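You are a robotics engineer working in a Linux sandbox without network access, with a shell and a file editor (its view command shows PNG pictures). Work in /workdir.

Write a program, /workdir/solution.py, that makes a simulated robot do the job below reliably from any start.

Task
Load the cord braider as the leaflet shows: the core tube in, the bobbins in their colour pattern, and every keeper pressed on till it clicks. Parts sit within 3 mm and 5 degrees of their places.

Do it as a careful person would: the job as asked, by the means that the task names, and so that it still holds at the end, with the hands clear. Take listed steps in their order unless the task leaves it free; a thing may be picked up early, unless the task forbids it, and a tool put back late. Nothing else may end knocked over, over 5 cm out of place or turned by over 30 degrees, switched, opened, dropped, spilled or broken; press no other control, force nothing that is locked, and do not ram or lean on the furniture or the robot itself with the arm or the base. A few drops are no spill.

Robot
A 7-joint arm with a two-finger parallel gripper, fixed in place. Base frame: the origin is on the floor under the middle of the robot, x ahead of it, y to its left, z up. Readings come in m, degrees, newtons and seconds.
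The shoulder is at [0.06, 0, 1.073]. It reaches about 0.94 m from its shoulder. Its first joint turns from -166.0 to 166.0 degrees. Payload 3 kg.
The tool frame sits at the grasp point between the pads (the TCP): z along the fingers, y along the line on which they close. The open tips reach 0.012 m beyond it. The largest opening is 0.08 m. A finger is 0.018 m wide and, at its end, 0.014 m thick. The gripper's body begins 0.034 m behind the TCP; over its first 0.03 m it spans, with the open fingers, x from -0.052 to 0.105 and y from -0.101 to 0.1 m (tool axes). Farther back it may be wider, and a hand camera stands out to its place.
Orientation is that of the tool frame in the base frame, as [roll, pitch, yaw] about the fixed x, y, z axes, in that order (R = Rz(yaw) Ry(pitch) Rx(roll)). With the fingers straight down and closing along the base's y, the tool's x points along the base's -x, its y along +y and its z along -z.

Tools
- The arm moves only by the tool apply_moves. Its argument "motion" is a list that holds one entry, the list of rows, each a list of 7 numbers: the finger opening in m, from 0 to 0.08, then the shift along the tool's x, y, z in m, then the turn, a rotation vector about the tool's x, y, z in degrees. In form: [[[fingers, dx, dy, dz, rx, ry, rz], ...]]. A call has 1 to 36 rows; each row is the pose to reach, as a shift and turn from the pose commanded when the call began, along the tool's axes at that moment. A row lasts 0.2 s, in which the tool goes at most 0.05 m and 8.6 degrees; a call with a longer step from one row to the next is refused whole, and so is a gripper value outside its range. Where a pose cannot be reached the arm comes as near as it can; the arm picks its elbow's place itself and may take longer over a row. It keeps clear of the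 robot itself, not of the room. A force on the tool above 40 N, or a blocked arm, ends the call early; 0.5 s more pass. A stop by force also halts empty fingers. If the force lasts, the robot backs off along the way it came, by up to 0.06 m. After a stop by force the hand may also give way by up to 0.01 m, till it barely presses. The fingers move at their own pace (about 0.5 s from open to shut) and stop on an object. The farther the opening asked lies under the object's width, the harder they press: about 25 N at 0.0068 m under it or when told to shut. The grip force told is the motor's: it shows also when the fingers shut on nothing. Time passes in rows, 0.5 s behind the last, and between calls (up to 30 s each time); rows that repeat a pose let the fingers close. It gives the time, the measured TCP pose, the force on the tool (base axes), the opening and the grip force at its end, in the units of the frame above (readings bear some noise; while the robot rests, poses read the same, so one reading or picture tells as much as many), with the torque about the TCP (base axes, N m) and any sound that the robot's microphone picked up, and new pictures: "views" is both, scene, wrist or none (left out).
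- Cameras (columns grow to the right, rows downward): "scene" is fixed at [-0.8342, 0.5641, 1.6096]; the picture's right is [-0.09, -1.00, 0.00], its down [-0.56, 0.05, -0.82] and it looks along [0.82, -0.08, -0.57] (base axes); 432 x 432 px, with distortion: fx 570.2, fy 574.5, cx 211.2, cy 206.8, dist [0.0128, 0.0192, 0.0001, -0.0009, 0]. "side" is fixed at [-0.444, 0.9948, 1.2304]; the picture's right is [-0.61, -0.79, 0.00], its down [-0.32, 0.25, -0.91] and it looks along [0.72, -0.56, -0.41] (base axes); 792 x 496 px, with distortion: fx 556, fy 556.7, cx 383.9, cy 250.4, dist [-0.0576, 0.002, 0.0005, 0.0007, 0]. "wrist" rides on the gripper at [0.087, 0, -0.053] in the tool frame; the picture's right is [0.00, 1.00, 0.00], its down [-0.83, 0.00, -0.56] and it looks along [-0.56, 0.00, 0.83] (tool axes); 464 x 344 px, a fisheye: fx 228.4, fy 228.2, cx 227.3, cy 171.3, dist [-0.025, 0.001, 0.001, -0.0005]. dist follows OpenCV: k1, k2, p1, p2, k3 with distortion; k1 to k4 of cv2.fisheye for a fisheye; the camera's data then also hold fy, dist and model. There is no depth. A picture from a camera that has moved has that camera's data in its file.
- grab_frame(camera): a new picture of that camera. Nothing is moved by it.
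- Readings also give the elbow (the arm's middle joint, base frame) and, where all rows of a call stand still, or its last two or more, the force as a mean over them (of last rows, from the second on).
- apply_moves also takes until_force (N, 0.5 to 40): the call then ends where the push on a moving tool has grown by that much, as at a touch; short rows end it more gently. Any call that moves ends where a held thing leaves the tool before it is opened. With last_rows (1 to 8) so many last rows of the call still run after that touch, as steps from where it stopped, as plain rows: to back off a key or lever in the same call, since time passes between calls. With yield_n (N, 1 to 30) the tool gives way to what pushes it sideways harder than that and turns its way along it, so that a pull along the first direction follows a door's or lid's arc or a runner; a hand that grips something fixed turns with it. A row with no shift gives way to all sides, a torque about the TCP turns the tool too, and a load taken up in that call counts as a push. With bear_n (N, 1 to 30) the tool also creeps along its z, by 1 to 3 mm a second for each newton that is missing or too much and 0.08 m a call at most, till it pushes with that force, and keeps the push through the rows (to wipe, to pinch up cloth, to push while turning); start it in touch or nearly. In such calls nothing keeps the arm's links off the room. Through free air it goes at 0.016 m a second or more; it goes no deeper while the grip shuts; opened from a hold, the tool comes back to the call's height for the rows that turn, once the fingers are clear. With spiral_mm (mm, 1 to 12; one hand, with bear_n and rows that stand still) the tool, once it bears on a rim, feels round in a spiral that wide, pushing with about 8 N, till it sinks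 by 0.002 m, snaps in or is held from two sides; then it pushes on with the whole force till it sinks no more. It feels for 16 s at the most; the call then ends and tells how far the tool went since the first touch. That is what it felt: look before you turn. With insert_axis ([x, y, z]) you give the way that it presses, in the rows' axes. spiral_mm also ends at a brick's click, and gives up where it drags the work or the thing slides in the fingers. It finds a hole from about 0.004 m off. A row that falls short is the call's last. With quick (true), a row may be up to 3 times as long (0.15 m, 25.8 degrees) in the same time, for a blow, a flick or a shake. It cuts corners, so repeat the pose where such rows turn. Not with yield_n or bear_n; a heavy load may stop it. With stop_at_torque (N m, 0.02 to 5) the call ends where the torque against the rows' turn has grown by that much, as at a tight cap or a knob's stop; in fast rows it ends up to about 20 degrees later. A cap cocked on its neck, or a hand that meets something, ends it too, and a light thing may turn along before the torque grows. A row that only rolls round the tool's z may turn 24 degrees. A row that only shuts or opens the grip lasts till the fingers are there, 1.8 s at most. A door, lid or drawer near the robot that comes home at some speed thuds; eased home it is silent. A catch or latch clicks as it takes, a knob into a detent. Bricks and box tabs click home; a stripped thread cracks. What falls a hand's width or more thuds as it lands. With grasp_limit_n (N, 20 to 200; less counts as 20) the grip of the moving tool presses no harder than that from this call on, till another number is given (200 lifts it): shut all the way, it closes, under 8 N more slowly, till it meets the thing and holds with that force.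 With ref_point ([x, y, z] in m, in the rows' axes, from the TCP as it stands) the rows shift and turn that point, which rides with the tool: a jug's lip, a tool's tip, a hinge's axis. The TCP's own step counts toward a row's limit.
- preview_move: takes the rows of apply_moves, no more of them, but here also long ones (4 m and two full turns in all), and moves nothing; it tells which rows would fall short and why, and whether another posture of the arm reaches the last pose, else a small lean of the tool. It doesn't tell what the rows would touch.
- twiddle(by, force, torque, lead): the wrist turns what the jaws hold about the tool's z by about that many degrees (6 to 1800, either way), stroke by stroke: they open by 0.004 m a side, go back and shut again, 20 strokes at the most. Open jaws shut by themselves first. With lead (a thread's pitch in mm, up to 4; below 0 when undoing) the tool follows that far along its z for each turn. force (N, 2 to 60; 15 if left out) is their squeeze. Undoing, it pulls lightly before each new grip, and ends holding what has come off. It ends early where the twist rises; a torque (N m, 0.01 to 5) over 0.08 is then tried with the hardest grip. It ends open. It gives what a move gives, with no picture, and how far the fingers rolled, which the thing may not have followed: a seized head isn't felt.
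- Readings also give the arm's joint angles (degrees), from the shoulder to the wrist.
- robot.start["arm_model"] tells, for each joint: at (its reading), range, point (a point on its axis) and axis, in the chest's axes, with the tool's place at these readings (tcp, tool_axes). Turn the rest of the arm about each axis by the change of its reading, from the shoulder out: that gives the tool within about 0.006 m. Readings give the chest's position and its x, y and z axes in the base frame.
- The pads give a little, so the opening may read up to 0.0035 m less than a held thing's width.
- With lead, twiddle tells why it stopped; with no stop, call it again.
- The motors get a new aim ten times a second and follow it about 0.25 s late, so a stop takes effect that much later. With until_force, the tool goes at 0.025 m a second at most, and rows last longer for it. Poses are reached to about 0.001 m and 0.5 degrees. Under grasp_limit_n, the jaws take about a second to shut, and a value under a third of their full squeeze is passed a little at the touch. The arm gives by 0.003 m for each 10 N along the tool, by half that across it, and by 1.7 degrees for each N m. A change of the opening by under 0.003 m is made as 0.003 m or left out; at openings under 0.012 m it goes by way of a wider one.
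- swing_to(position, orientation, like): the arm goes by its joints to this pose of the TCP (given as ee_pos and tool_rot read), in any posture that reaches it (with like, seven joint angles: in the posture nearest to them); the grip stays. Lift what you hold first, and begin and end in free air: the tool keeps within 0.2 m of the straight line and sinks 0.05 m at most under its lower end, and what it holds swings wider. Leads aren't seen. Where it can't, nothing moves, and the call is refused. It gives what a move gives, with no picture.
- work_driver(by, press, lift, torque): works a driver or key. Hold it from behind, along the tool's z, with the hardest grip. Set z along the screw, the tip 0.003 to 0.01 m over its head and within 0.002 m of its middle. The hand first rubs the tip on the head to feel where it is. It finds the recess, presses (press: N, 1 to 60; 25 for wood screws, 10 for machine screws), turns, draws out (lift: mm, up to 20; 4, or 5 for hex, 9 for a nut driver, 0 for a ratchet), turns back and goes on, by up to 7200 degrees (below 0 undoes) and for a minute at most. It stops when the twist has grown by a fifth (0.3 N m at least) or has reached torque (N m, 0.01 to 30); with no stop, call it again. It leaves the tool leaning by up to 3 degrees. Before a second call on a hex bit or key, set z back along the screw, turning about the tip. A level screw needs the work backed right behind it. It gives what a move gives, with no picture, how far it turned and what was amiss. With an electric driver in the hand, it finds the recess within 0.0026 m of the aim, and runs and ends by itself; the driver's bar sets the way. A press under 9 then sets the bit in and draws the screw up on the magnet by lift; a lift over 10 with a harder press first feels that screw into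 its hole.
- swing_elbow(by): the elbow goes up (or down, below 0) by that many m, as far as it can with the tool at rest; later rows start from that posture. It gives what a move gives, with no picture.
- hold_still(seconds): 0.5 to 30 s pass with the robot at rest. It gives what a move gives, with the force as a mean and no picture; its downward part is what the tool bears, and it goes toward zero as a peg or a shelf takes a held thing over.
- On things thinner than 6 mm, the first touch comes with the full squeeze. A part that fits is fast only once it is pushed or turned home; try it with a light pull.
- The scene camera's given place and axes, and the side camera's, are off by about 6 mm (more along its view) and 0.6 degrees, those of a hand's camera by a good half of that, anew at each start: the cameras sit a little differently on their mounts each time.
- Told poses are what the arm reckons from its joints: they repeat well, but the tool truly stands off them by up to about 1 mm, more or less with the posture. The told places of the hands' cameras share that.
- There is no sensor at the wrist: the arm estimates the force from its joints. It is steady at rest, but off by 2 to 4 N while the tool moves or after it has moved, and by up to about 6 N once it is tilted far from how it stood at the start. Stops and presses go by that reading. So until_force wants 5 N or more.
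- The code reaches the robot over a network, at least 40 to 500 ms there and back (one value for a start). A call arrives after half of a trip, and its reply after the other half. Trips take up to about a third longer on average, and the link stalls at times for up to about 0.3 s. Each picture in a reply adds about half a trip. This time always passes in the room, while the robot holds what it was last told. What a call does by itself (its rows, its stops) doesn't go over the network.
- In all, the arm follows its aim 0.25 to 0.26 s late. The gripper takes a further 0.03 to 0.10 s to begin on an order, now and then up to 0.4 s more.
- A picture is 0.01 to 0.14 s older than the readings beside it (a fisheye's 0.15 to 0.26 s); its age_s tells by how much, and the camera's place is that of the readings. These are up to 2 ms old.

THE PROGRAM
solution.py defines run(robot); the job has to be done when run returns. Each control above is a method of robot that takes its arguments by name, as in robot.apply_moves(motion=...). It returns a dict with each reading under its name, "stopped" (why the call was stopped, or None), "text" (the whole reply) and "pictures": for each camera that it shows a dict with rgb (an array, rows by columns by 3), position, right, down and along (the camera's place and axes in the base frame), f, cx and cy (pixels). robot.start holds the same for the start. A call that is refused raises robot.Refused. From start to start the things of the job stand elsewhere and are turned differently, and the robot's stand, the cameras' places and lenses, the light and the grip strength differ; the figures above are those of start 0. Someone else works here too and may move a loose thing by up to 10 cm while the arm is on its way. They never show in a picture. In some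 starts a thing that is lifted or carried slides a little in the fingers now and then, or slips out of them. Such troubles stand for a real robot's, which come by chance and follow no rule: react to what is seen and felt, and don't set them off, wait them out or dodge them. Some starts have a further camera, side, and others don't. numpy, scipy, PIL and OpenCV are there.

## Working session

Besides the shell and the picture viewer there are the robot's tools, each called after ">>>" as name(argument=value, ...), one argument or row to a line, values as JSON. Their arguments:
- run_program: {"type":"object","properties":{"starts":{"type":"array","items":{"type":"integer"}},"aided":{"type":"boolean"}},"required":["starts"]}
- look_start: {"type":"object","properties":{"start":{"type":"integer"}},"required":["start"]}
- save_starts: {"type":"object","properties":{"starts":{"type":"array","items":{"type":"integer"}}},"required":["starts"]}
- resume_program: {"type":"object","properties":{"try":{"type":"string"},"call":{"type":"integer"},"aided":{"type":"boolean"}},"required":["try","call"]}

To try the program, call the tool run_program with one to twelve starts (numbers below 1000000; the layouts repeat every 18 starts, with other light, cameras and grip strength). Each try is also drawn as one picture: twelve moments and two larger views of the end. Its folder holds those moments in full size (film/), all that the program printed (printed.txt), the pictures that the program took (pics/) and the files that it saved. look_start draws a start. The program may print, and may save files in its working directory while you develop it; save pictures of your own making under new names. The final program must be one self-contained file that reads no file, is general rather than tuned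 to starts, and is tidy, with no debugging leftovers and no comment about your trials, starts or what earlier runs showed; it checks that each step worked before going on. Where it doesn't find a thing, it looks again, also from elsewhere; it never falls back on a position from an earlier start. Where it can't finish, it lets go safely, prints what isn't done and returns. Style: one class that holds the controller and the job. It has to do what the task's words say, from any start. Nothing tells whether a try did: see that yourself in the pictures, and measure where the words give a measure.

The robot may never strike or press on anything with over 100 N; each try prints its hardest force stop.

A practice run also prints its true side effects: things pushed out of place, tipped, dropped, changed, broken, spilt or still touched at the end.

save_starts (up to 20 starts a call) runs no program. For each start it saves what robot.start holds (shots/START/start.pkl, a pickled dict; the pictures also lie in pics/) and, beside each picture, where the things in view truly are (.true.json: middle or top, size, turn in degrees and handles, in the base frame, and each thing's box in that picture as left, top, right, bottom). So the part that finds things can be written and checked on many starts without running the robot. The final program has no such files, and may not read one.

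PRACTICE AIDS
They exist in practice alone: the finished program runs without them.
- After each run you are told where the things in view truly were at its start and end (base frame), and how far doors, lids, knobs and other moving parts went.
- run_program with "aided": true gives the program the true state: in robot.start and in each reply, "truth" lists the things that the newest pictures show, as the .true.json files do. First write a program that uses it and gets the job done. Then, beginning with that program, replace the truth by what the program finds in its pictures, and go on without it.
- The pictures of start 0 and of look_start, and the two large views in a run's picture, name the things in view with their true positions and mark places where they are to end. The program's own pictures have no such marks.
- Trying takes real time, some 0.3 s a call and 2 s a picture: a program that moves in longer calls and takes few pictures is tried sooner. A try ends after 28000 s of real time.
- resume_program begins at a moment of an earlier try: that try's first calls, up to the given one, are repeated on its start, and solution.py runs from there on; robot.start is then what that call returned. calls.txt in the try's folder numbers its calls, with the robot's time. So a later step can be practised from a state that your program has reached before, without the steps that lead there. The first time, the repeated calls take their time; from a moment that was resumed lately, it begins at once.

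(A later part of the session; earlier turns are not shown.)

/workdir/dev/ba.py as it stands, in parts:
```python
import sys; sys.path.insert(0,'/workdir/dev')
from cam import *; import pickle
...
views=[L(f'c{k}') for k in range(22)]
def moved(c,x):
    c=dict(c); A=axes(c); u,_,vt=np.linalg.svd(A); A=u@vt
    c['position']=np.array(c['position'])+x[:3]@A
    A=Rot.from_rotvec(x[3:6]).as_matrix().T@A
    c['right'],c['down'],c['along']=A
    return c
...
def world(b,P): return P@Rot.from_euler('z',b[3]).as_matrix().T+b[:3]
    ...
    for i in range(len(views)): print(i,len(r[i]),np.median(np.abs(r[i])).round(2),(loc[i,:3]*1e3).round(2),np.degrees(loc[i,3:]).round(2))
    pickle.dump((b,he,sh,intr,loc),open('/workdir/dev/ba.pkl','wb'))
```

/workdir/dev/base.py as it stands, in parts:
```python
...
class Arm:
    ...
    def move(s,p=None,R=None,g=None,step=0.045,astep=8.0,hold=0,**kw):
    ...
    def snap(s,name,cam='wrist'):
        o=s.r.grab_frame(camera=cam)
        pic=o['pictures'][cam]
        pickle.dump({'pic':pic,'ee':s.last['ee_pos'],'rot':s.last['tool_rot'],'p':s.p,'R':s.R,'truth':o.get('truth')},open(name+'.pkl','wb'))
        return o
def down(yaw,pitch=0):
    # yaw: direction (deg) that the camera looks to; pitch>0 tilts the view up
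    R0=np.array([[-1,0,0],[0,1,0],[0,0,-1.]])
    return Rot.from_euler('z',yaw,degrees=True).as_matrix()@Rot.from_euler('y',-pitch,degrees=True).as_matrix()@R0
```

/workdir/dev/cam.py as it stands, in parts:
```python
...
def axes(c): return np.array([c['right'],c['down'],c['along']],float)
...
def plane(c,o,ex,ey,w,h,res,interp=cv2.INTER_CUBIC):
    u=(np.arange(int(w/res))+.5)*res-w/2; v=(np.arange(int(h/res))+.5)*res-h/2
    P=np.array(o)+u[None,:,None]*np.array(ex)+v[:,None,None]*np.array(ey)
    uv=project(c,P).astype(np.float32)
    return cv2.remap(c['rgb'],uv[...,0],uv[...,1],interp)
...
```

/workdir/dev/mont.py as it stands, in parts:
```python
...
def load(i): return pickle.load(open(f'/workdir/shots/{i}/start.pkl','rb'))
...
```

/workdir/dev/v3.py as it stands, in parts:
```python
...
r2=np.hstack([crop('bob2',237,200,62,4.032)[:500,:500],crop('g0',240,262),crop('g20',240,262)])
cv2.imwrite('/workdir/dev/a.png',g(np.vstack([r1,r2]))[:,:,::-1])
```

```bash
cd /workdir && python3 - <<'EOF'
s=open('dev/ba.py').read()
s=s.replace("def moved(c,x):","""MA=np.radians(34.21)
M=np.array([[0,1,0],[-np.cos(MA),0,-np.sin(MA)],[-np.sin(MA),0,np.cos(MA)]])
def fix(v):
    c=v['pic']; R=axes(c).T@M
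    c['position']=np.array(v['ee'])+R@np.array([0.0864,0,-0.0532]); return v
views=[fix(v) for v in views]
def moved(c,x):""")
open('dev/ba.py','w').write(s)
EOF
python3 dev/ba.py | tail -28
```

```text
5 mad 0.144 b [0.3029 0.4717 0.7833] 44.74 he [-3.93  1.42 -4.19] [-0.18  0.11 -0.37] sh [ 84.86  31.19   3.7   14.79   4.37 129.91  -4.46 107.25  62.45  17.32
  10.21] [ 1.5   1.45  1.61 -0.37] 0.03
6 mad 0.144 b [0.3029 0.4717 0.7833] 44.74 he [-3.92  1.42 -4.18] [-0.18  0.1  -0.36] sh [ 84.86  31.19   3.7   14.79   4.37 129.91  -4.47 107.25  62.45  17.32
  10.21] [ 1.49  1.45  1.59 -0.36] 0.03
7 mad 0.144 b [0.3029 0.4717 0.7833] 44.74 he [-3.93  1.42 -4.19] [-0.18  0.11 -0.36] sh [ 84.86  31.19   3.7   14.79   4.37 129.91  -4.46 107.25  62.45  17.32
  10.2 ] [ 1.5   1.45  1.59 -0.36] 0.03
0 483 0.14 [-0.03 -0.02 -0.22] [ 0.03  0.01 -0.02]
1 451 0.14 [0.01 0.2  0.26] [ 0.05 -0.05 -0.04]
2 453 0.14 [-0.09 -0.28 -0.01] [ 0.01 -0.01  0.02]
3 422 0.15 [-0.03  0.22  0.22] [ 0.04 -0.   -0.01]
4 472 0.14 [-0.07 -0.09 -0.2 ] [ 0.01 -0.02  0.03]
5 458 0.14 [ 0.11  0.17 -0.02] [ 0.03 -0.01  0.02]
6 462 0.14 [ 0.2  -0.11 -0.05] [ 0.03 -0.03  0.01]
7 440 0.14 [0.01 0.15 0.06] [ 0.02 -0.   -0.01]
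8 482 0.14 [-0.17 -0.26  0.04] [0.01 0.02 0.04]
9 460 0.12 [-0.03  0.11 -0.11] [0.01 0.01 0.01]
10 451 0.13 [ 0.1  -0.19 -0.05] [-0.    0.02  0.03]
11 431 0.14 [-0.18 -0.05  0.03] [-0.03 -0.01 -0.04]
12 402 0.16 [-0.04  0.04  0.07] [-0.06  0.01 -0.03]
13 343 0.15 [-0.18  0.18  0.37] [-0.11 -0.02 -0.02]
14 421 0.15 [ 0.11 -0.1  -0.31] [-0.02  0.02  0.01]
15 359 0.13 [0.1  0.   0.13] [-0.03  0.02 -0.02]
16 396 0.18 [ 0.1  -0.04  0.04] [-0.02  0.03 -0.02]
17 328 0.17 [ 0.06 -0.07  0.03] [-0.02 -0.01 -0.01]
18 377 0.16 [ 0.06  0.   -0.02] [-0.07 -0.    0.  ]
19 313 0.15 [ 0.11 -0.   -0.17] [-0.04  0.    0.02]
20 335 0.13 [-0.04 -0.17 -0.18] [0.08 0.01 0.01]
21 364 0.15 [-0.14  0.4   0.14] [ 0.15 -0.   -0.  ]
```

```bash
cd /workdir && cat > dev/v4.py <<'EOF'
import sys; sys.path.insert(0,'/workdir/dev')
from ba import *
b,he,sh,intr,loc=pickle.load(open('/workdir/dev/ba.pkl','rb'))
def cam(i):
    c=moved(moved(views[i]['pic'],he),loc[i]); c['f']+=intr[0];c['fy']+=intr[1];c['cx']+=intr[2];c['cy']+=intr[3]; return c
out=[]
for i,k in ((3,1),(3,7),(3,2),(3,6),(5,1),(5,3),(7,2),(7,4),(9,3),(9,5),(21,0),(21,1)):
    c=cam(i); a=k*np.pi/4; q=world(b,np.array([[*((sh[8] if k%2 else sh[7])*np.array([np.cos(a),np.sin(a)])),0]]))[0]
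    d=q-c['position']; d[2]=0; d/=np.linalg.norm(d); ex=np.array([d[1],-d[0],0])
    im=plane(c,q+[0,0,0.045],ex,[0,0,-1],0.03,0.11,0.00012)
    im=(255*(im/255.)**0.6).astype(np.uint8).copy()
    for z in range(0,100,10):
        y=int((0.1-z/1000)/0.00012); cv2.line(im,(0,y),(30,y),(255,255,0),1); cv2.putText(im,str(z),(32,y+4),0,0.4,(255,255,0))
    for x in (-4,4): cv2.line(im,(int(125+x/0.12),0),(int(125+x/0.12),60),(255,0,0),1)
    out.append(im[:,:200])
cv2.imwrite('/workdir/dev/a.png',np.hstack(out[:8])[:,:,::-1])
EOF
python3 dev/v4.py
```

```text
(no output)
```

View /workdir/dev/a.png

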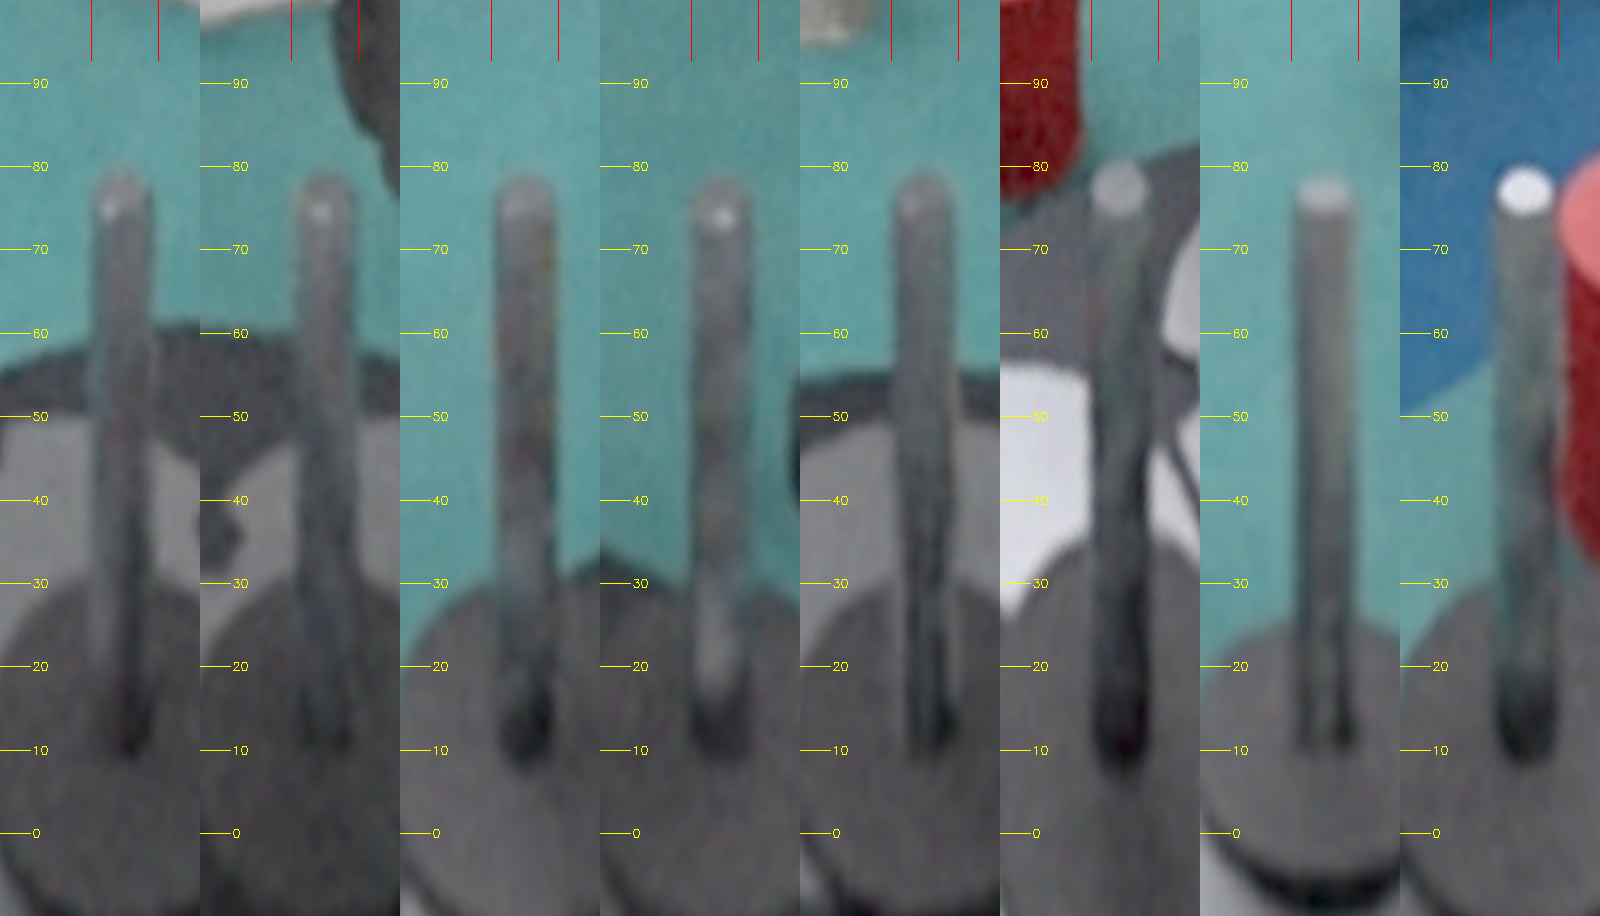

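```bash
cd /workdir && cat dev/base.py > solution.py && cat >> solution.py <<'EOF'
def show(tag,o):
    extra={k:v for k,v in o.items() if k not in ('text','pictures','truth','ee_pos','tool_rot','wrist_force','opening','finger_force','joint angles','elbow','chest position','chest axes','t','torque') and not k.startswith('joints allow') and v is not None}
    print(tag,o['t'],o['ee_pos'],o['tool_rot'],'F',o['wrist_force'],'g',o['opening'],o['finger_force'],extra)
def tr(o,name,near):
    T=[t for t in o.get('truth') or [] if name in t['name']]
    if T: print('   truth',min(T,key=lambda t:np.linalg.norm(np.array(t['centre'][:2])-near[:2])))
def run(robot):
    a=Arm(robot)
    B=np.array([0.3029,0.4717,0.7833]); ang=np.radians(44.74)
    def sp(k): return B+(0.0625 if k%2 else 0.1075)*np.array([np.cos(ang+k*np.pi/4),np.sin(ang+k*np.pi/4),0])
    R=down(45)
    P=np.array([0.602,0.298,0])
    a.move([P[0],P[1],0.92],R,0.04)
    a.move([P[0],P[1],0.80]); 
    show('grip',a.move(g=0.0,hold=4)); o=a.snap('t0'); print(o['text'])
    show('lift',a.move([P[0],P[1],0.84],step=0.01))
    show('lift',a.move([P[0],P[1],0.95])); a.snap('t1')
    a.move([B[0],B[1],0.95]); a.snap('t2')
    show('hover',a.move([B[0],B[1],0.856],hold=2)); a.snap('t3')
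    show('ins',a.move([B[0],B[1],0.79],step=0.005,until_force=6)); o=a.snap('t4'); tr(o,'tube',B); a.snap('t4s','side')
    show('open',a.move(g=0.03,hold=3))
    a.move([B[0],B[1],0.95]); o=a.snap('t5'); tr(o,'tube',B)
    # bobbin
    P=np.array([0.138,0.558,0]); R=down(-20)
    a.move([P[0],P[1],0.95],R,0.06)
    a.move([P[0],P[1],0.782]); 
    show('grip',a.move(g=0.0,hold=4)); a.snap('b0')
    a.move([P[0],P[1],0.93]); a.snap('b1')
    S=sp(3); R=down(45)
    a.move([S[0],S[1],0.93],R); 
    show('hover',a.move([S[0],S[1],0.91],hold=2)); a.snap('b2')
    show('ins',a.move([S[0],S[1],0.82],step=0.005,until_force=6)); o=a.snap('b3'); tr(o,'bobbin',S)
    show('open',a.move(g=0.046,hold=3))
    a.move([S[0],S[1],0.93]); o=a.snap('b4'); tr(o,'d bobbin',S)
    # keeper
    P=np.array([0.508,0.188,0]); R=down(45)
    a.move([P[0],P[1],0.93],R,0.045)
    a.move([P[0],P[1],0.756]); 
    show('grip',a.move(g=0.0,hold=4)); a.snap('k0')
    a.move([P[0],P[1],0.93]); a.snap('k1')
    a.move([S[0],S[1],0.93],R); 
    show('hover',a.move([S[0],S[1],0.883],hold=2)); a.snap('k2')
    show('ins',a.move([S[0],S[1],0.855],step=0.002,until_force=6)); o=a.snap('k3'); tr(o,'keeper',S)
    for i in range(12):
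        o=a.move(a.p-[0,0,0.001],hold=2); show('push',o)
        if o['stopped']: break
    o=a.snap('k4'); tr(o,'keeper',S)
    show('open',a.move(g=0.035,hold=3))
    a.move([S[0],S[1],0.93]); o=a.snap('k5'); tr(o,'keeper',S)
EOF
```

```text
(no output)
```

>>> run_program(
  starts=[0],
  aided=true,
)

```text
start 0: the program ran to its end; ended at 96 s after 58 calls; force stops 0; side effects: none; picture: runs/006_start0/film.png
truly, at the start (base frame, m): red bobbin middle [0.028, 0.603, 0.766], turned 7.0 degrees; gold bobbin middle [-0.022, 0.679, 0.766], turned -35.0 degrees; red bobbin middle [0.138, 0.558, 0.766], turned 116.0 degrees; white bobbin middle [0.27, 0.773, 0.766], turned 148.0 degrees; red bobbin middle [0.3, 0.84, 0.766], turned -144.0 degrees; red bobbin middle [0.142, 0.406, 0.766], turned -125.0 degrees; gold bobbin middle [0.065, 0.837, 0.766], turned -92.0 degrees; red bobbin middle [0.08, 0.745, 0.766], turned -165.0 degrees; brass core tube middle [0.602, 0.298, 0.775], turned -45.0 degrees; bobbin keeper middle [0.505, 0.497, 0.748], turned -147.0 degrees; bobbin keeper middle [0.508, 0.188, 0.748], turned -46.0 degrees; bobbin keeper middle [0.692, 0.301, 0.748], turned 161.0 degrees; bobbin keeper middle [0.608, 0.183, 0.748], turned -7.0 degrees; bobbin keeper middle [0.656, 0.211, 0.748], turned 30.0 degrees; bobbin keeper middle [0.41, 0.276, 0.748], turned 50.0 degrees; bobbin keeper middle [0.459, 0.363, 0.748], turned -97.0 degrees
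truly, at the end (base frame, m): red bobbin middle [0.028, 0.603, 0.766], turned 7.0 degrees; gold bobbin middle [-0.022, 0.679, 0.766], turned -35.0 degrees; red bobbin middle [0.238, 0.471, 0.822], turned -175.0 degrees; white bobbin middle [0.27, 0.773, 0.766], turned 148.0 degrees; red bobbin middle [0.3, 0.84, 0.766], turned -144.0 degrees; red bobbin middle [0.142, 0.406, 0.766], turned -125.0 degrees; gold bobbin middle [0.065, 0.837, 0.766], turned -92.0 degrees; red bobbin middle [0.08, 0.745, 0.766], turned -165.0 degrees; brass core tube middle [0.302, 0.472, 0.793], turned -45.0 degrees; bobbin keeper middle [0.505, 0.497, 0.748], turned -147.0 degrees; bobbin keeper middle [0.239, 0.471, 0.86], turned -51.0 degrees; bobbin keeper middle [0.692, 0.301, 0.748], turned 161.0 degrees; bobbin keeper middle [0.608, 0.183, 0.748], turned -7.0 degrees; bobbin keeper middle [0.656, 0.211, 0.748], turned 30.0 degrees; bobbin keeper middle [0.41, 0.276, 0.748], turned 50.0 degrees; bobbin keeper middle [0.459, 0.363, 0.748], turned -97.0 degrees
11, 0.4731, 0.8759] [-179.9, 0.2, -135.2] F [0.5, -1.0, 0.8] g 0.0204 24.9 {'stopped': "stopped in row 6: the force on the tool changed by as much as was asked; the commanded pose now lies on the row's line, as far along as the tool got", 'stopped in row 6': "the force on the tool changed by as much as was asked; the commanded pose now lies on the row's line, as far along as the tool got"}
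   truth {'name': 'bobbin keeper', 'centre': [0.24, 0.473, 0.868], 'size': [0.021, 0.021, 0.017], 'yaw': -46.0, 'tilt': 1, 'foot_top_z': [0.859, 0.877]}
push 72.2 [0.2411, 0.4731, 0.8758] [-179.9, 0.1, -135.2] F [0.1, -1.6, 3.3] g 0.0204 24.9 {'mean force': [0.12, -1.59, 3.24]}
push 73.9 [0.2405, 0.4727, 0.875] [-179.9, 0.1, -135.2] F [-0.4, -2.6, 4.5] g 0.0204 26.0 {'mean force': [-0.41, -2.48, 5.14]}
push 75.5 [0.2403, 0.4725, 0.8746] [-179.9, 0.0, -135.2] F [-1.1, -2.9, 4.2] g 0.0204 25.0 {'mean force': [-0.89, -2.91, 4.2]}
push 77.0 [0.24, 0.4722, 0.8741] [-179.8, -0.1, -135.1] F [-2.6, -5.0, 6.8] g 0.0204 25.4 {'mean force': [-2.64, -5.05, 6.8]}
push 78.6 [0.2401, 0.4721, 0.8711] [-179.8, 0.0, -135.1] F [-1.5, -3.4, 3.0] g 0.0204 25.1 {'mean force': [-1.61, -3.54, 3.21]}
push 80.2 [0.2401, 0.4722, 0.8693] [-179.8, 0.0, -135.1] F [-1.7, -3.3, 2.8] g 0.0204 24.8 {'mean force': [-1.81, -3.38, 2.96]}
push 81.7 [0.2401, 0.4722, 0.869] [-179.8, 0.0, -135.1] F [-1.7, -3.4, 2.7] g 0.0204 25.3 {'mean force': [-1.84, -3.34, 2.95]}
push 83.3 [0.2401, 0.472, 0.8679] [-179.8, 0.0, -135.1] F [-2.3, -3.3, 2.8] g 0.0204 25.8 {'mean force': [-2.37, -3.51, 3.11]}
push 84.9 [0.2401, 0.472, 0.8678] [-179.9, 0.1, -135.1] F [-2.8, -4.7, 5.8] g 0.0204 24.6 {'mean force': [-2.76, -4.55, 5.72]}
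push 86.5 [0.2401, 0.472, 0.8677] [-179.9, 0.1, -135.1] F [-3.1, -5.6, 8.1] g 0.0204 24.9 {'mean force': [-3.13, -5.61, 8.05]}
push 88.1 [0.2401, 0.472, 0.8677] [-179.9, 0.1, -135.1] F [-3.5, -6.6, 10.5] g 0.0204 24.5 {'mean force': [-3.4, -6.6, 10.44]}
push 89.7 [0.2401, 0.472, 0.8676] [-179.9, 0.1, -135.2] F [-3.7, -7.3, 12.8] g 0.0204 24.8 {'mean force': [-3.74, -7.44, 12.79]}
   truth {'name': 'bobbin keeper', 'centre': [0.239, 0.472, 0.86], 'size': [0.021, 0.021, 0.017], 'yaw': -46.0, 'tilt': 1, 'foot_top_z': [0.851, 0.868]}
open 93.5 [0.24, 0.472, 0.8679] [-179.9, 0.2, -135.2] F [0.1, -1.2, 1.8] g 0.0352 0.0 {'mean force': [0.01, -1.17, 1.84]}
   truth {'name': 'bobbin keeper', 'centre': [0.239, 0.471, 0.86], 'size': [0.021, 0.021, 0.017], 'yaw': -51.0, 'tilt': 0, 'foot_top_z': [0.851, 0.868]}
```

```bash
cd /workdir && head -42 runs/006_start0/printed.txt | cut -c1-260; cat > dev/sheet.py <<'EOF'
import sys,pickle,cv2,numpy as np
D=sys.argv[1]; names=sys.argv[2:]
ims=[]
for n in names:
    im=pickle.load(open(f'{D}/{n}.pkl','rb'))['pic']['rgb']; im=(255*(im/255.)**0.7).astype(np.uint8)[:,:,::-1].copy()
    if im.shape[0]!=344: im=cv2.resize(im,(464,344))
    cv2.putText(im,n,(5,20),0,0.7,(0,255,255),2); ims.append(im)
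while len(ims)%4: ims.append(ims[0]*0)
cv2.imwrite('/workdir/dev/a.png',np.vstack([np.hstack(ims[i:i+4]) for i in range(0,len(ims),4)]))
EOF
python3 dev/sheet.py runs/006_start0 t0 t1 t3 t4 b0 b1 b2 b3 k1 k2 k4 k5
```

```text
grip 7.1 [0.6017, 0.2983, 0.8] [-180.0, 0.2, -134.9] F [0.1, -1.3, 1.3] g 0.014 25.2 {'mean force': [0.08, -1.22, 1.34]}
taken
lift 9.7 [0.602, 0.2981, 0.8398] [-180.0, 0.2, -134.9] F [0.3, -1.5, 1.2] g 0.014 25.3 {}
lift 11.3 [0.6011, 0.2974, 0.9502] [-180.0, 0.1, -134.9] F [0.1, -1.3, 1.0] g 0.014 24.6 {}
hover 17.5 [0.3026, 0.4722, 0.8559] [-180.0, 0.2, -134.9] F [0.0, -0.7, -0.6] g 0.014 25.1 {'mean force': [-0.11, -0.76, -0.45]}
ins 21.1 [0.3025, 0.4721, 0.8177] [179.9, 0.2, -135.0] F [-0.9, -1.8, 2.7] g 0.014 24.9 {'stopped': "stopped in row 10: the force on the tool changed by as much as was asked; the commanded pose now lies on the row's line, as far along as the tool got", 'stoppe
   truth {'name': 'brass core tube', 'centre': [0.302, 0.472, 0.793], 'size': [0.014, 0.014, 0.07], 'yaw': -45.0, 'tilt': 0, 'foot_top_z': [0.758, 0.828]}
open 24.5 [0.3025, 0.4721, 0.8177] [180.0, 0.2, -134.9] F [-0.7, -1.2, 1.4] g 0.03 0.1 {'mean force': [-0.45, -1.35, 1.42]}
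   truth {'name': 'brass core tube', 'centre': [0.302, 0.472, 0.793], 'size': [0.014, 0.014, 0.07], 'yaw': -45.0, 'tilt': 0, 'foot_top_z': [0.758, 0.828]}
grip 33.6 [0.1381, 0.5581, 0.7818] [-179.9, -0.1, 160.0] F [-2.8, 0.2, 1.9] g 0.036 25.8 {'mean force': [-2.7, 0.35, 1.82]}
hover 41.1 [0.2407, 0.4719, 0.9098] [180.0, -0.2, -134.8] F [1.4, -0.9, 0.9] g 0.036 24.4 {'mean force': [1.34, -0.73, 0.8]}
ins 44.6 [0.2403, 0.4713, 0.8733] [180.0, -0.2, -134.9] F [-1.6, -1.0, 0.2] g 0.036 25.2 {'stopped': "stopped in row 9: the force on the tool changed by as much as was asked; the commanded pose now lies on the row's line, as far along as the tool got", 'stoppe
   truth {'name': 'red bobbin', 'centre': [0.24, 0.472, 0.858], 'size': [0.036, 0.036, 0.052], 'yaw': -179.0, 'tilt': 1, 'foot_top_z': [0.831, 0.884]}
open 47.4 [0.2406, 0.4724, 0.8735] [180.0, -0.2, -134.8] F [-1.2, -0.4, 1.1] g 0.046 0.1 {'mean force': [-1.19, -0.37, 0.9]}
   truth {'name': 'red bobbin', 'centre': [0.238, 0.471, 0.822], 'size': [0.036, 0.036, 0.052], 'yaw': -175.0, 'tilt': 0, 'foot_top_z': [0.796, 0.848]}
grip 57.8 [0.5078, 0.1885, 0.7565] [-179.9, 0.2, -135.2] F [-0.2, -0.3, 1.2] g 0.0204 25.3 {'mean force': [-0.35, -0.2, 1.17]}
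hover 67.1 [0.2413, 0.473, 0.8829] [-179.9, 0.2, -135.2] F [0.3, -0.6, 0.1] g 0.0204 24.8 {'mean force': [0.14, -0.6, -0.03]}
ins 69.9 [0.2411, 0.4731, 0.8759] [-179.9, 0.2, -135.2] F [0.5, -1.0, 0.8] g 0.0204 24.9 {'stopped': "stopped in row 6: the force on the tool changed by as much as was asked; the commanded pose now lies on the row's line, as far along as the tool got", 'stoppe
   truth {'name': 'bobbin keeper', 'centre': [0.24, 0.473, 0.868], 'size': [0.021, 0.021, 0.017], 'yaw': -46.0, 'tilt': 1, 'foot_top_z': [0.859, 0.877]}
push 72.2 [0.2411, 0.4731, 0.8758] [-179.9, 0.1, -135.2] F [0.1, -1.6, 3.3] g 0.0204 24.9 {'mean force': [0.12, -1.59, 3.24]}
push 73.9 [0.2405, 0.4727, 0.875] [-179.9, 0.1, -135.2] F [-0.4, -2.6, 4.5] g 0.0204 26.0 {'mean force': [-0.41, -2.48, 5.14]}
push 75.5 [0.2403, 0.4725, 0.8746] [-179.9, 0.0, -135.2] F [-1.1, -2.9, 4.2] g 0.0204 25.0 {'mean force': [-0.89, -2.91, 4.2]}
push 77.0 [0.24, 0.4722, 0.8741] [-179.8, -0.1, -135.1] F [-2.6, -5.0, 6.8] g 0.0204 25.4 {'mean force': [-2.64, -5.05, 6.8]}
push 78.6 [0.2401, 0.4721, 0.8711] [-179.8, 0.0, -135.1] F [-1.5, -3.4, 3.0] g 0.0204 25.1 {'mean force': [-1.61, -3.54, 3.21]}
push 80.2 [0.2401, 0.4722, 0.8693] [-179.8, 0.0, -135.1] F [-1.7, -3.3, 2.8] g 0.0204 24.8 {'mean force': [-1.81, -3.38, 2.96]}
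push 81.7 [0.2401, 0.4722, 0.869] [-179.8, 0.0, -135.1] F [-1.7, -3.4, 2.7] g 0.0204 25.3 {'mean force': [-1.84, -3.34, 2.95]}
push 83.3 [0.2401, 0.472, 0.8679] [-179.8, 0.0, -135.1] F [-2.3, -3.3, 2.8] g 0.0204 25.8 {'mean force': [-2.37, -3.51, 3.11]}
push 84.9 [0.2401, 0.472, 0.8678] [-179.9, 0.1, -135.1] F [-2.8, -4.7, 5.8] g 0.0204 24.6 {'mean force': [-2.76, -4.55, 5.72]}
push 86.5 [0.2401, 0.472, 0.8677] [-179.9, 0.1, -135.1] F [-3.1, -5.6, 8.1] g 0.0204 24.9 {'mean force': [-3.13, -5.61, 8.05]}
push 88.1 [0.2401, 0.472, 0.8677] [-179.9, 0.1, -135.1] F [-3.5, -6.6, 10.5] g 0.0204 24.5 {'mean force': [-3.4, -6.6, 10.44]}
push 89.7 [0.2401, 0.472, 0.8676] [-179.9, 0.1, -135.2] F [-3.7, -7.3, 12.8] g 0.0204 24.8 {'mean force': [-3.74, -7.44, 12.79]}
   truth {'name': 'bobbin keeper', 'centre': [0.239, 0.472, 0.86], 'size': [0.021, 0.021, 0.017], 'yaw': -46.0, 'tilt': 1, 'foot_top_z': [0.851, 0.868]}
open 93.5 [0.24, 0.472, 0.8679] [-179.9, 0.2, -135.2] F [0.1, -1.2, 1.8] g 0.0352 0.0 {'mean force': [0.01, -1.17, 1.84]}
   truth {'name': 'bobbin keeper', 'centre': [0.239, 0.471, 0.86], 'size': [0.021, 0.021, 0.017], 'yaw': -51.0, 'tilt': 0, 'foot_top_z': [0.851, 0.868]}
```

View /workdir/dev/a.png

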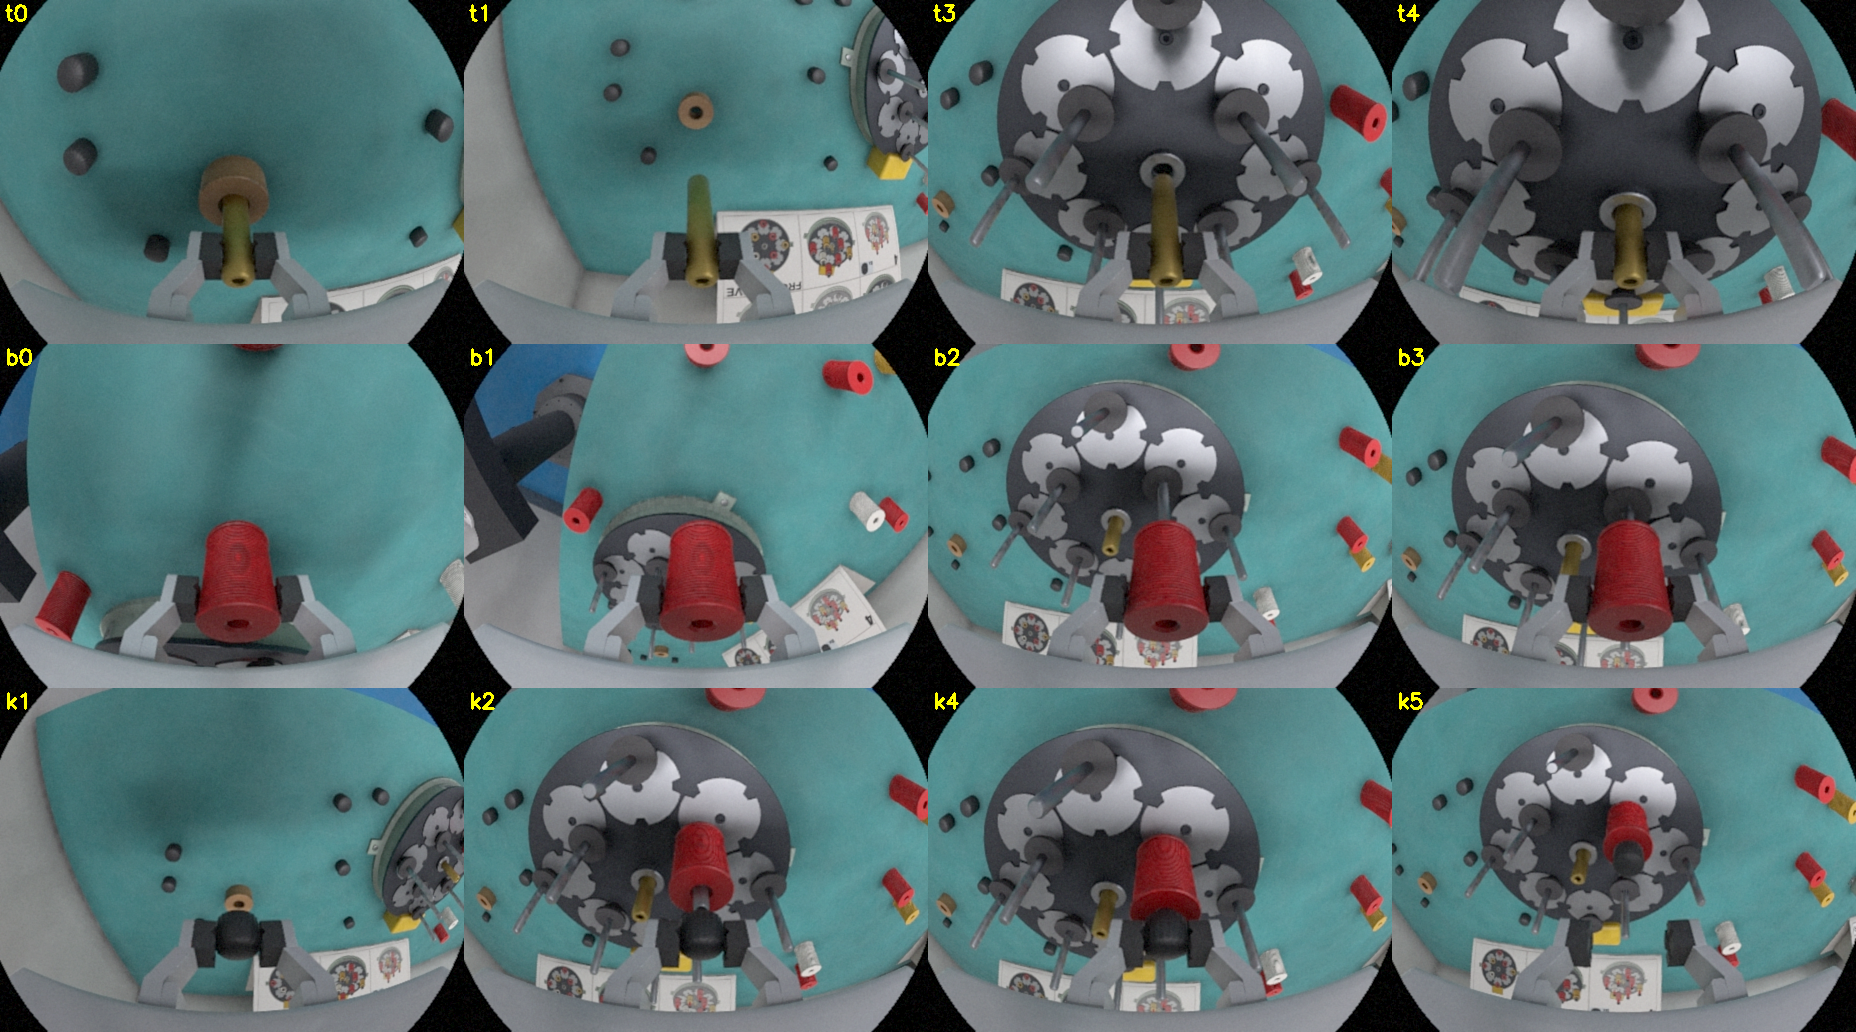

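```bash
cd /workdir && tail -8 runs/006_start0/calls.txt; cp solution.py dev/exp1.py; sed -n '1,/^def run/p' dev/exp1.py > solution.py && cat >> solution.py <<'EOF'
    a=Arm(robot); S=a.p.copy()
    for i in range(16):
        o=a.move(a.p-[0,0,0.001],hold=2); show('push',o); tr(o,'keeper',S)
        if o['stopped']: break
    print(o['text'])
    o=a.snap('k4'); tr(o,'keeper',S)
    show('open',a.move(g=0.035,hold=3))
    a.move([S[0],S[1],0.93]); o=a.snap('k5'); tr(o,'keeper',S)
EOF
```

```text
51 84.9 s apply_moves
52 86.5 s apply_moves
53 88.1 s apply_moves
54 89.7 s apply_moves
55 90.2 s grab_frame
56 93.5 s apply_moves
57 94.8 s apply_moves
58 95.3 s grab_frame
```

>>> resume_program(
  try="runs/006_start0",
  call=54,
  aided=true,
)

```text
start 0: the program ran to its end; ended at 121 s after 20 calls; force stops 0; side effects: none; picture: runs/007_start0/film.png
truly, at the start (base frame, m): red bobbin middle [0.028, 0.603, 0.766], turned 7.0 degrees; gold bobbin middle [-0.022, 0.679, 0.766], turned -35.0 degrees; red bobbin middle [0.138, 0.558, 0.766], turned 116.0 degrees; white bobbin middle [0.27, 0.773, 0.766], turned 148.0 degrees; red bobbin middle [0.3, 0.84, 0.766], turned -144.0 degrees; red bobbin middle [0.142, 0.406, 0.766], turned -125.0 degrees; gold bobbin middle [0.065, 0.837, 0.766], turned -92.0 degrees; red bobbin middle [0.08, 0.745, 0.766], turned -165.0 degrees; brass core tube middle [0.602, 0.298, 0.775], turned -45.0 degrees; bobbin keeper middle [0.505, 0.497, 0.748], turned -147.0 degrees; bobbin keeper middle [0.508, 0.188, 0.748], turned -46.0 degrees; bobbin keeper middle [0.692, 0.301, 0.748], turned 161.0 degrees; bobbin keeper middle [0.608, 0.183, 0.748], turned -7.0 degrees; bobbin keeper middle [0.656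, 0.211, 0.748], turned 30.0 degrees; bobbin keeper middle [0.41, 0.276, 0.748], turned 50.0 degrees; bobbin keeper middle [0.459, 0.363, 0.748], turned -97.0 degrees
truly, at the end (base frame, m): red bobbin middle [0.028, 0.603, 0.766], turned 7.0 degrees; gold bobbin middle [-0.022, 0.679, 0.766], turned -35.0 degrees; red bobbin middle [0.238, 0.471, 0.822], turned -175.0 degrees; white bobbin middle [0.27, 0.773, 0.766], turned 148.0 degrees; red bobbin middle [0.3, 0.84, 0.766], turned -144.0 degrees; red bobbin middle [0.142, 0.406, 0.766], turned -125.0 degrees; gold bobbin middle [0.065, 0.837, 0.766], turned -92.0 degrees; red bobbin middle [0.08, 0.745, 0.766], turned -165.0 degrees; brass core tube middle [0.302, 0.472, 0.793], turned -45.0 degrees; bobbin keeper middle [0.505, 0.497, 0.748], turned -147.0 degrees; bobbin keeper middle [0.239, 0.472, 0.86], turned -56.0 degrees; bobbin keeper middle [0.692, 0.301, 0.748], turned 161.0 degrees; bobbin keeper middle [0.608, 0.183, 0.748], turned -7.0 degrees; bobbin keeper middle [0.656, 0.211, 0.748], turned 30.0 degrees; bobbin keeper middle [0.41, 0.276, 0.748], turned 50.0 degrees; bobbin keeper middle [0.459, 0.363, 0.748], turned -97.0 degrees
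ean force': [-0.63, -8.24, 21.08]}
   truth {'name': 'bobbin keeper', 'centre': [0.239, 0.472, 0.86], 'size': [0.021, 0.021, 0.017], 'yaw': -56.0, 'tilt': 0, 'foot_top_z': [0.851, 0.868]}
push 109.2 [0.241, 0.4729, 0.8604] [180.0, 0.1, -135.2] F [-1.0, -9.2, 23.8] g 0.0206 1.2 {'mean force': [-0.95, -9.01, 23.45]}
   truth {'name': 'bobbin keeper', 'centre': [0.239, 0.472, 0.86], 'size': [0.021, 0.021, 0.017], 'yaw': -56.0, 'tilt': 0, 'foot_top_z': [0.851, 0.868]}
push 110.8 [0.241, 0.4729, 0.8604] [180.0, 0.1, -135.2] F [-1.3, -10.0, 25.9] g 0.0206 1.3 {'mean force': [-1.27, -9.81, 25.76]}
   truth {'name': 'bobbin keeper', 'centre': [0.239, 0.472, 0.86], 'size': [0.021, 0.021, 0.017], 'yaw': -56.0, 'tilt': 0, 'foot_top_z': [0.851, 0.868]}
push 112.4 [0.241, 0.4729, 0.8604] [180.0, 0.1, -135.2] F [-1.6, -10.6, 28.4] g 0.0206 1.0 {'mean force': [-1.61, -10.66, 28.18]}
   truth {'name': 'bobbin keeper', 'centre': [0.239, 0.472, 0.86], 'size': [0.021, 0.021, 0.017], 'yaw': -56.0, 'tilt': 0, 'foot_top_z': [0.851, 0.868]}
push 114.0 [0.241, 0.4729, 0.8604] [180.0, 0.1, -135.2] F [-1.8, -11.6, 30.5] g 0.0206 1.0 {'mean force': [-1.9, -11.46, 30.44]}
   truth {'name': 'bobbin keeper', 'centre': [0.239, 0.472, 0.86], 'size': [0.021, 0.021, 0.017], 'yaw': -56.0, 'tilt': 0, 'foot_top_z': [0.851, 0.868]}
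push 115.5 [0.241, 0.4729, 0.8604] [179.9, 0.1, -135.2] F [-2.1, -12.2, 33.1] g 0.0206 0.1 {'mean force': [-2.24, -12.21, 32.66]}
   truth {'name': 'bobbin keeper', 'centre': [0.239, 0.472, 0.86], 'size': [0.021, 0.021, 0.017], 'yaw': -56.0, 'tilt': 0, 'foot_top_z': [0.851, 0.868]}
t: 115.5
ee_pos: [0.241, 0.4729, 0.8604]
tool_rot: [179.9, 0.1, -135.2]
wrist_force: [-2.1, -12.2, 33.1]
mean force: [-2.24, -12.21, 32.66]
torque: [0.08, 0.2, 0.06]
opening: 0.0206
finger_force: 0.1
joint angles: [82.3, 14.4, -12.6, 136.2, 6.3, 29.8, 19.7]
elbow: [0.0989, 0.1533, 1.359]
joints allow a turn about the tool's z of: [120.0, -270.0]
chest position: [-0.0001, -0.0007, 1.0729]
chest axes: [[1.0, 0.0, 0.0003], [0.0, 1.0, 0.0007], [-0.0003, -0.0007, 1.0]]
   truth {'name': 'bobbin keeper', 'centre': [0.239, 0.472, 0.86], 'size': [0.021, 0.021, 0.017], 'yaw': -56.0, 'tilt': 0, 'foot_top_z': [0.851, 0.868]}
open 118.8 [0.2413, 0.4733, 0.8608] [-179.9, 0.0, -135.2] F [2.0, -1.2, 1.3] g 0.0346 0.1 {'mean force': [1.87, -1.21, 1.65]}
   truth {'name': 'bobbin keeper', 'centre': [0.239, 0.472, 0.86], 'size': [0.021, 0.021, 0.017], 'yaw': -56.0, 'tilt': 0, 'foot_top_z': [0.851, 0.868]}
```

```bash
cd /workdir && grep -v truth runs/007_start0/printed.txt | head -18| cut -c1-200; python3 dev/sheet.py runs/007_start0 k4 k5; python3 -c "
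import cv2,numpy as np
im=cv2.imread('dev/a.png'); cv2.imwrite('dev/a.png',np.hstack([cv2.resize(im[120:320,140:340],None,fx=4,fy=4,interpolation=2),cv2.resize(im[70:270,604:804],None,fx=4,fy=4,interpolation=2)])[::-1,::-1])"
```

```text
push 91.8 [0.241, 0.4729, 0.8628] [-179.9, 0.1, -135.2] F [0.9, -2.0, 2.0] g 0.0206 1.1 {'mean force': [0.86, -1.87, 2.24]}
push 93.4 [0.2411, 0.4727, 0.8616] [-179.9, 0.1, -135.2] F [1.2, -1.6, 1.7] g 0.0206 1.1 {'mean force': [1.14, -1.63, 2.01]}
push 95.0 [0.241, 0.4728, 0.8607] [-179.9, 0.1, -135.2] F [1.5, -2.4, 1.9] g 0.0206 1.0 {'mean force': [1.57, -2.22, 2.0]}
push 96.5 [0.241, 0.4729, 0.8605] [180.0, 0.1, -135.2] F [1.6, -2.5, 4.0] g 0.0206 1.1 {'mean force': [1.43, -2.63, 3.85]}
push 98.1 [0.241, 0.4729, 0.8605] [180.0, 0.1, -135.2] F [1.2, -3.2, 7.1] g 0.0206 0.2 {'mean force': [1.28, -3.39, 7.16]}
push 99.7 [0.241, 0.4729, 0.8605] [180.0, 0.1, -135.2] F [0.9, -4.1, 9.6] g 0.0206 0.7 {'mean force': [0.95, -4.15, 9.3]}
push 101.2 [0.241, 0.4729, 0.8605] [180.0, 0.1, -135.2] F [0.5, -5.0, 11.8] g 0.0206 1.0 {'mean force': [0.6, -5.05, 11.89]}
push 102.8 [0.241, 0.4729, 0.8605] [180.0, 0.1, -135.2] F [0.4, -5.9, 14.1] g 0.0206 1.0 {'mean force': [0.31, -5.89, 14.18]}
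push 104.4 [0.241, 0.4729, 0.8605] [180.0, 0.1, -135.2] F [0.0, -6.8, 16.6] g 0.0206 1.2 {'mean force': [0.03, -6.63, 16.47]}
push 106.0 [0.241, 0.4729, 0.8605] [180.0, 0.1, -135.2] F [-0.4, -7.3, 19.0] g 0.0206 1.3 {'mean force': [-0.27, -7.41, 18.66]}
push 107.6 [0.241, 0.4729, 0.8604] [180.0, 0.1, -135.2] F [-0.6, -8.3, 21.4] g 0.0206 0.7 {'mean force': [-0.63, -8.24, 21.08]}
push 109.2 [0.241, 0.4729, 0.8604] [180.0, 0.1, -135.2] F [-1.0, -9.2, 23.8] g 0.0206 1.2 {'mean force': [-0.95, -9.01, 23.45]}
push 110.8 [0.241, 0.4729, 0.8604] [180.0, 0.1, -135.2] F [-1.3, -10.0, 25.9] g 0.0206 1.3 {'mean force': [-1.27, -9.81, 25.76]}
push 112.4 [0.241, 0.4729, 0.8604] [180.0, 0.1, -135.2] F [-1.6, -10.6, 28.4] g 0.0206 1.0 {'mean force': [-1.61, -10.66, 28.18]}
push 114.0 [0.241, 0.4729, 0.8604] [180.0, 0.1, -135.2] F [-1.8, -11.6, 30.5] g 0.0206 1.0 {'mean force': [-1.9, -11.46, 30.44]}
push 115.5 [0.241, 0.4729, 0.8604] [179.9, 0.1, -135.2] F [-2.1, -12.2, 33.1] g 0.0206 0.1 {'mean force': [-2.24, -12.21, 32.66]}
t: 115.5
ee_pos: [0.241, 0.4729, 0.8604]
```

View /workdir/dev/a.png

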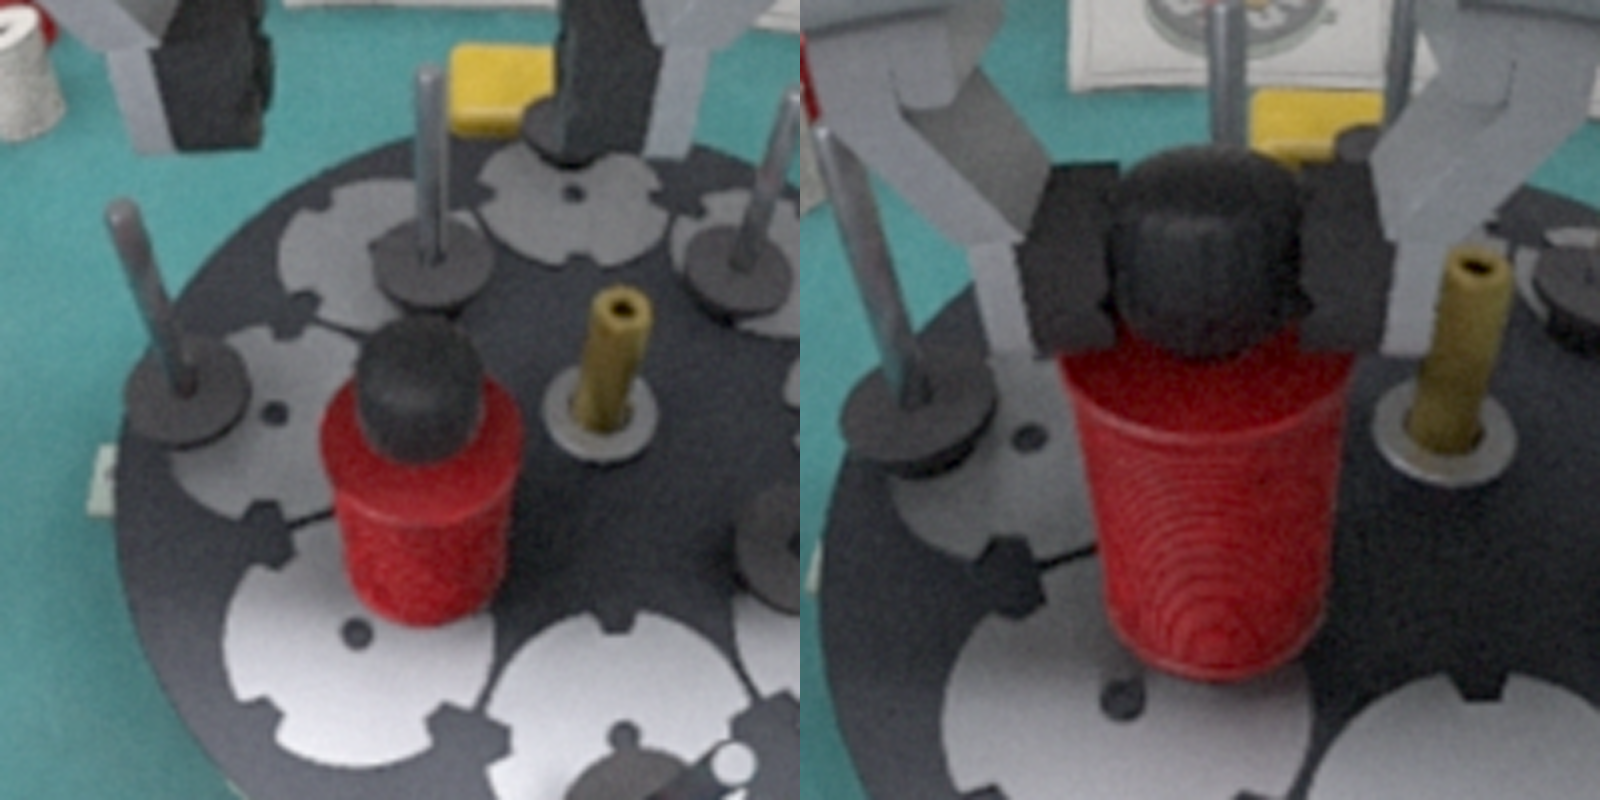

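```bash
cd /workdir && sed -n '1,/^def run/p' dev/exp1.py > solution.py && cat >> solution.py <<'EOF'
    a=Arm(robot); S=a.p.copy(); a.g=0
    for i in range(14):
        o=a.move(a.p-[0,0,0.001],hold=2); show('push',o); tr(o,'keeper',S)
        if o['stopped'] or o['ee_pos'][2]<0.862: break
    o=a.snap('k4'); tr(o,'keeper',S)
    show('open',a.move(g=0.035,hold=3))
    a.move([S[0],S[1],0.89]); a.move(g=0,hold=3)
    a.move([S[0],S[1],0.882])
    for i in range(20):
        o=a.move(a.p-[0,0,0.001],hold=2); show('press',o); tr(o,'keeper',S)
        if o['stopped']: break
    a.move([S[0],S[1],0.93]); o=a.snap('k5'); tr(o,'keeper',S)
EOF
```

```text
(no output)
```

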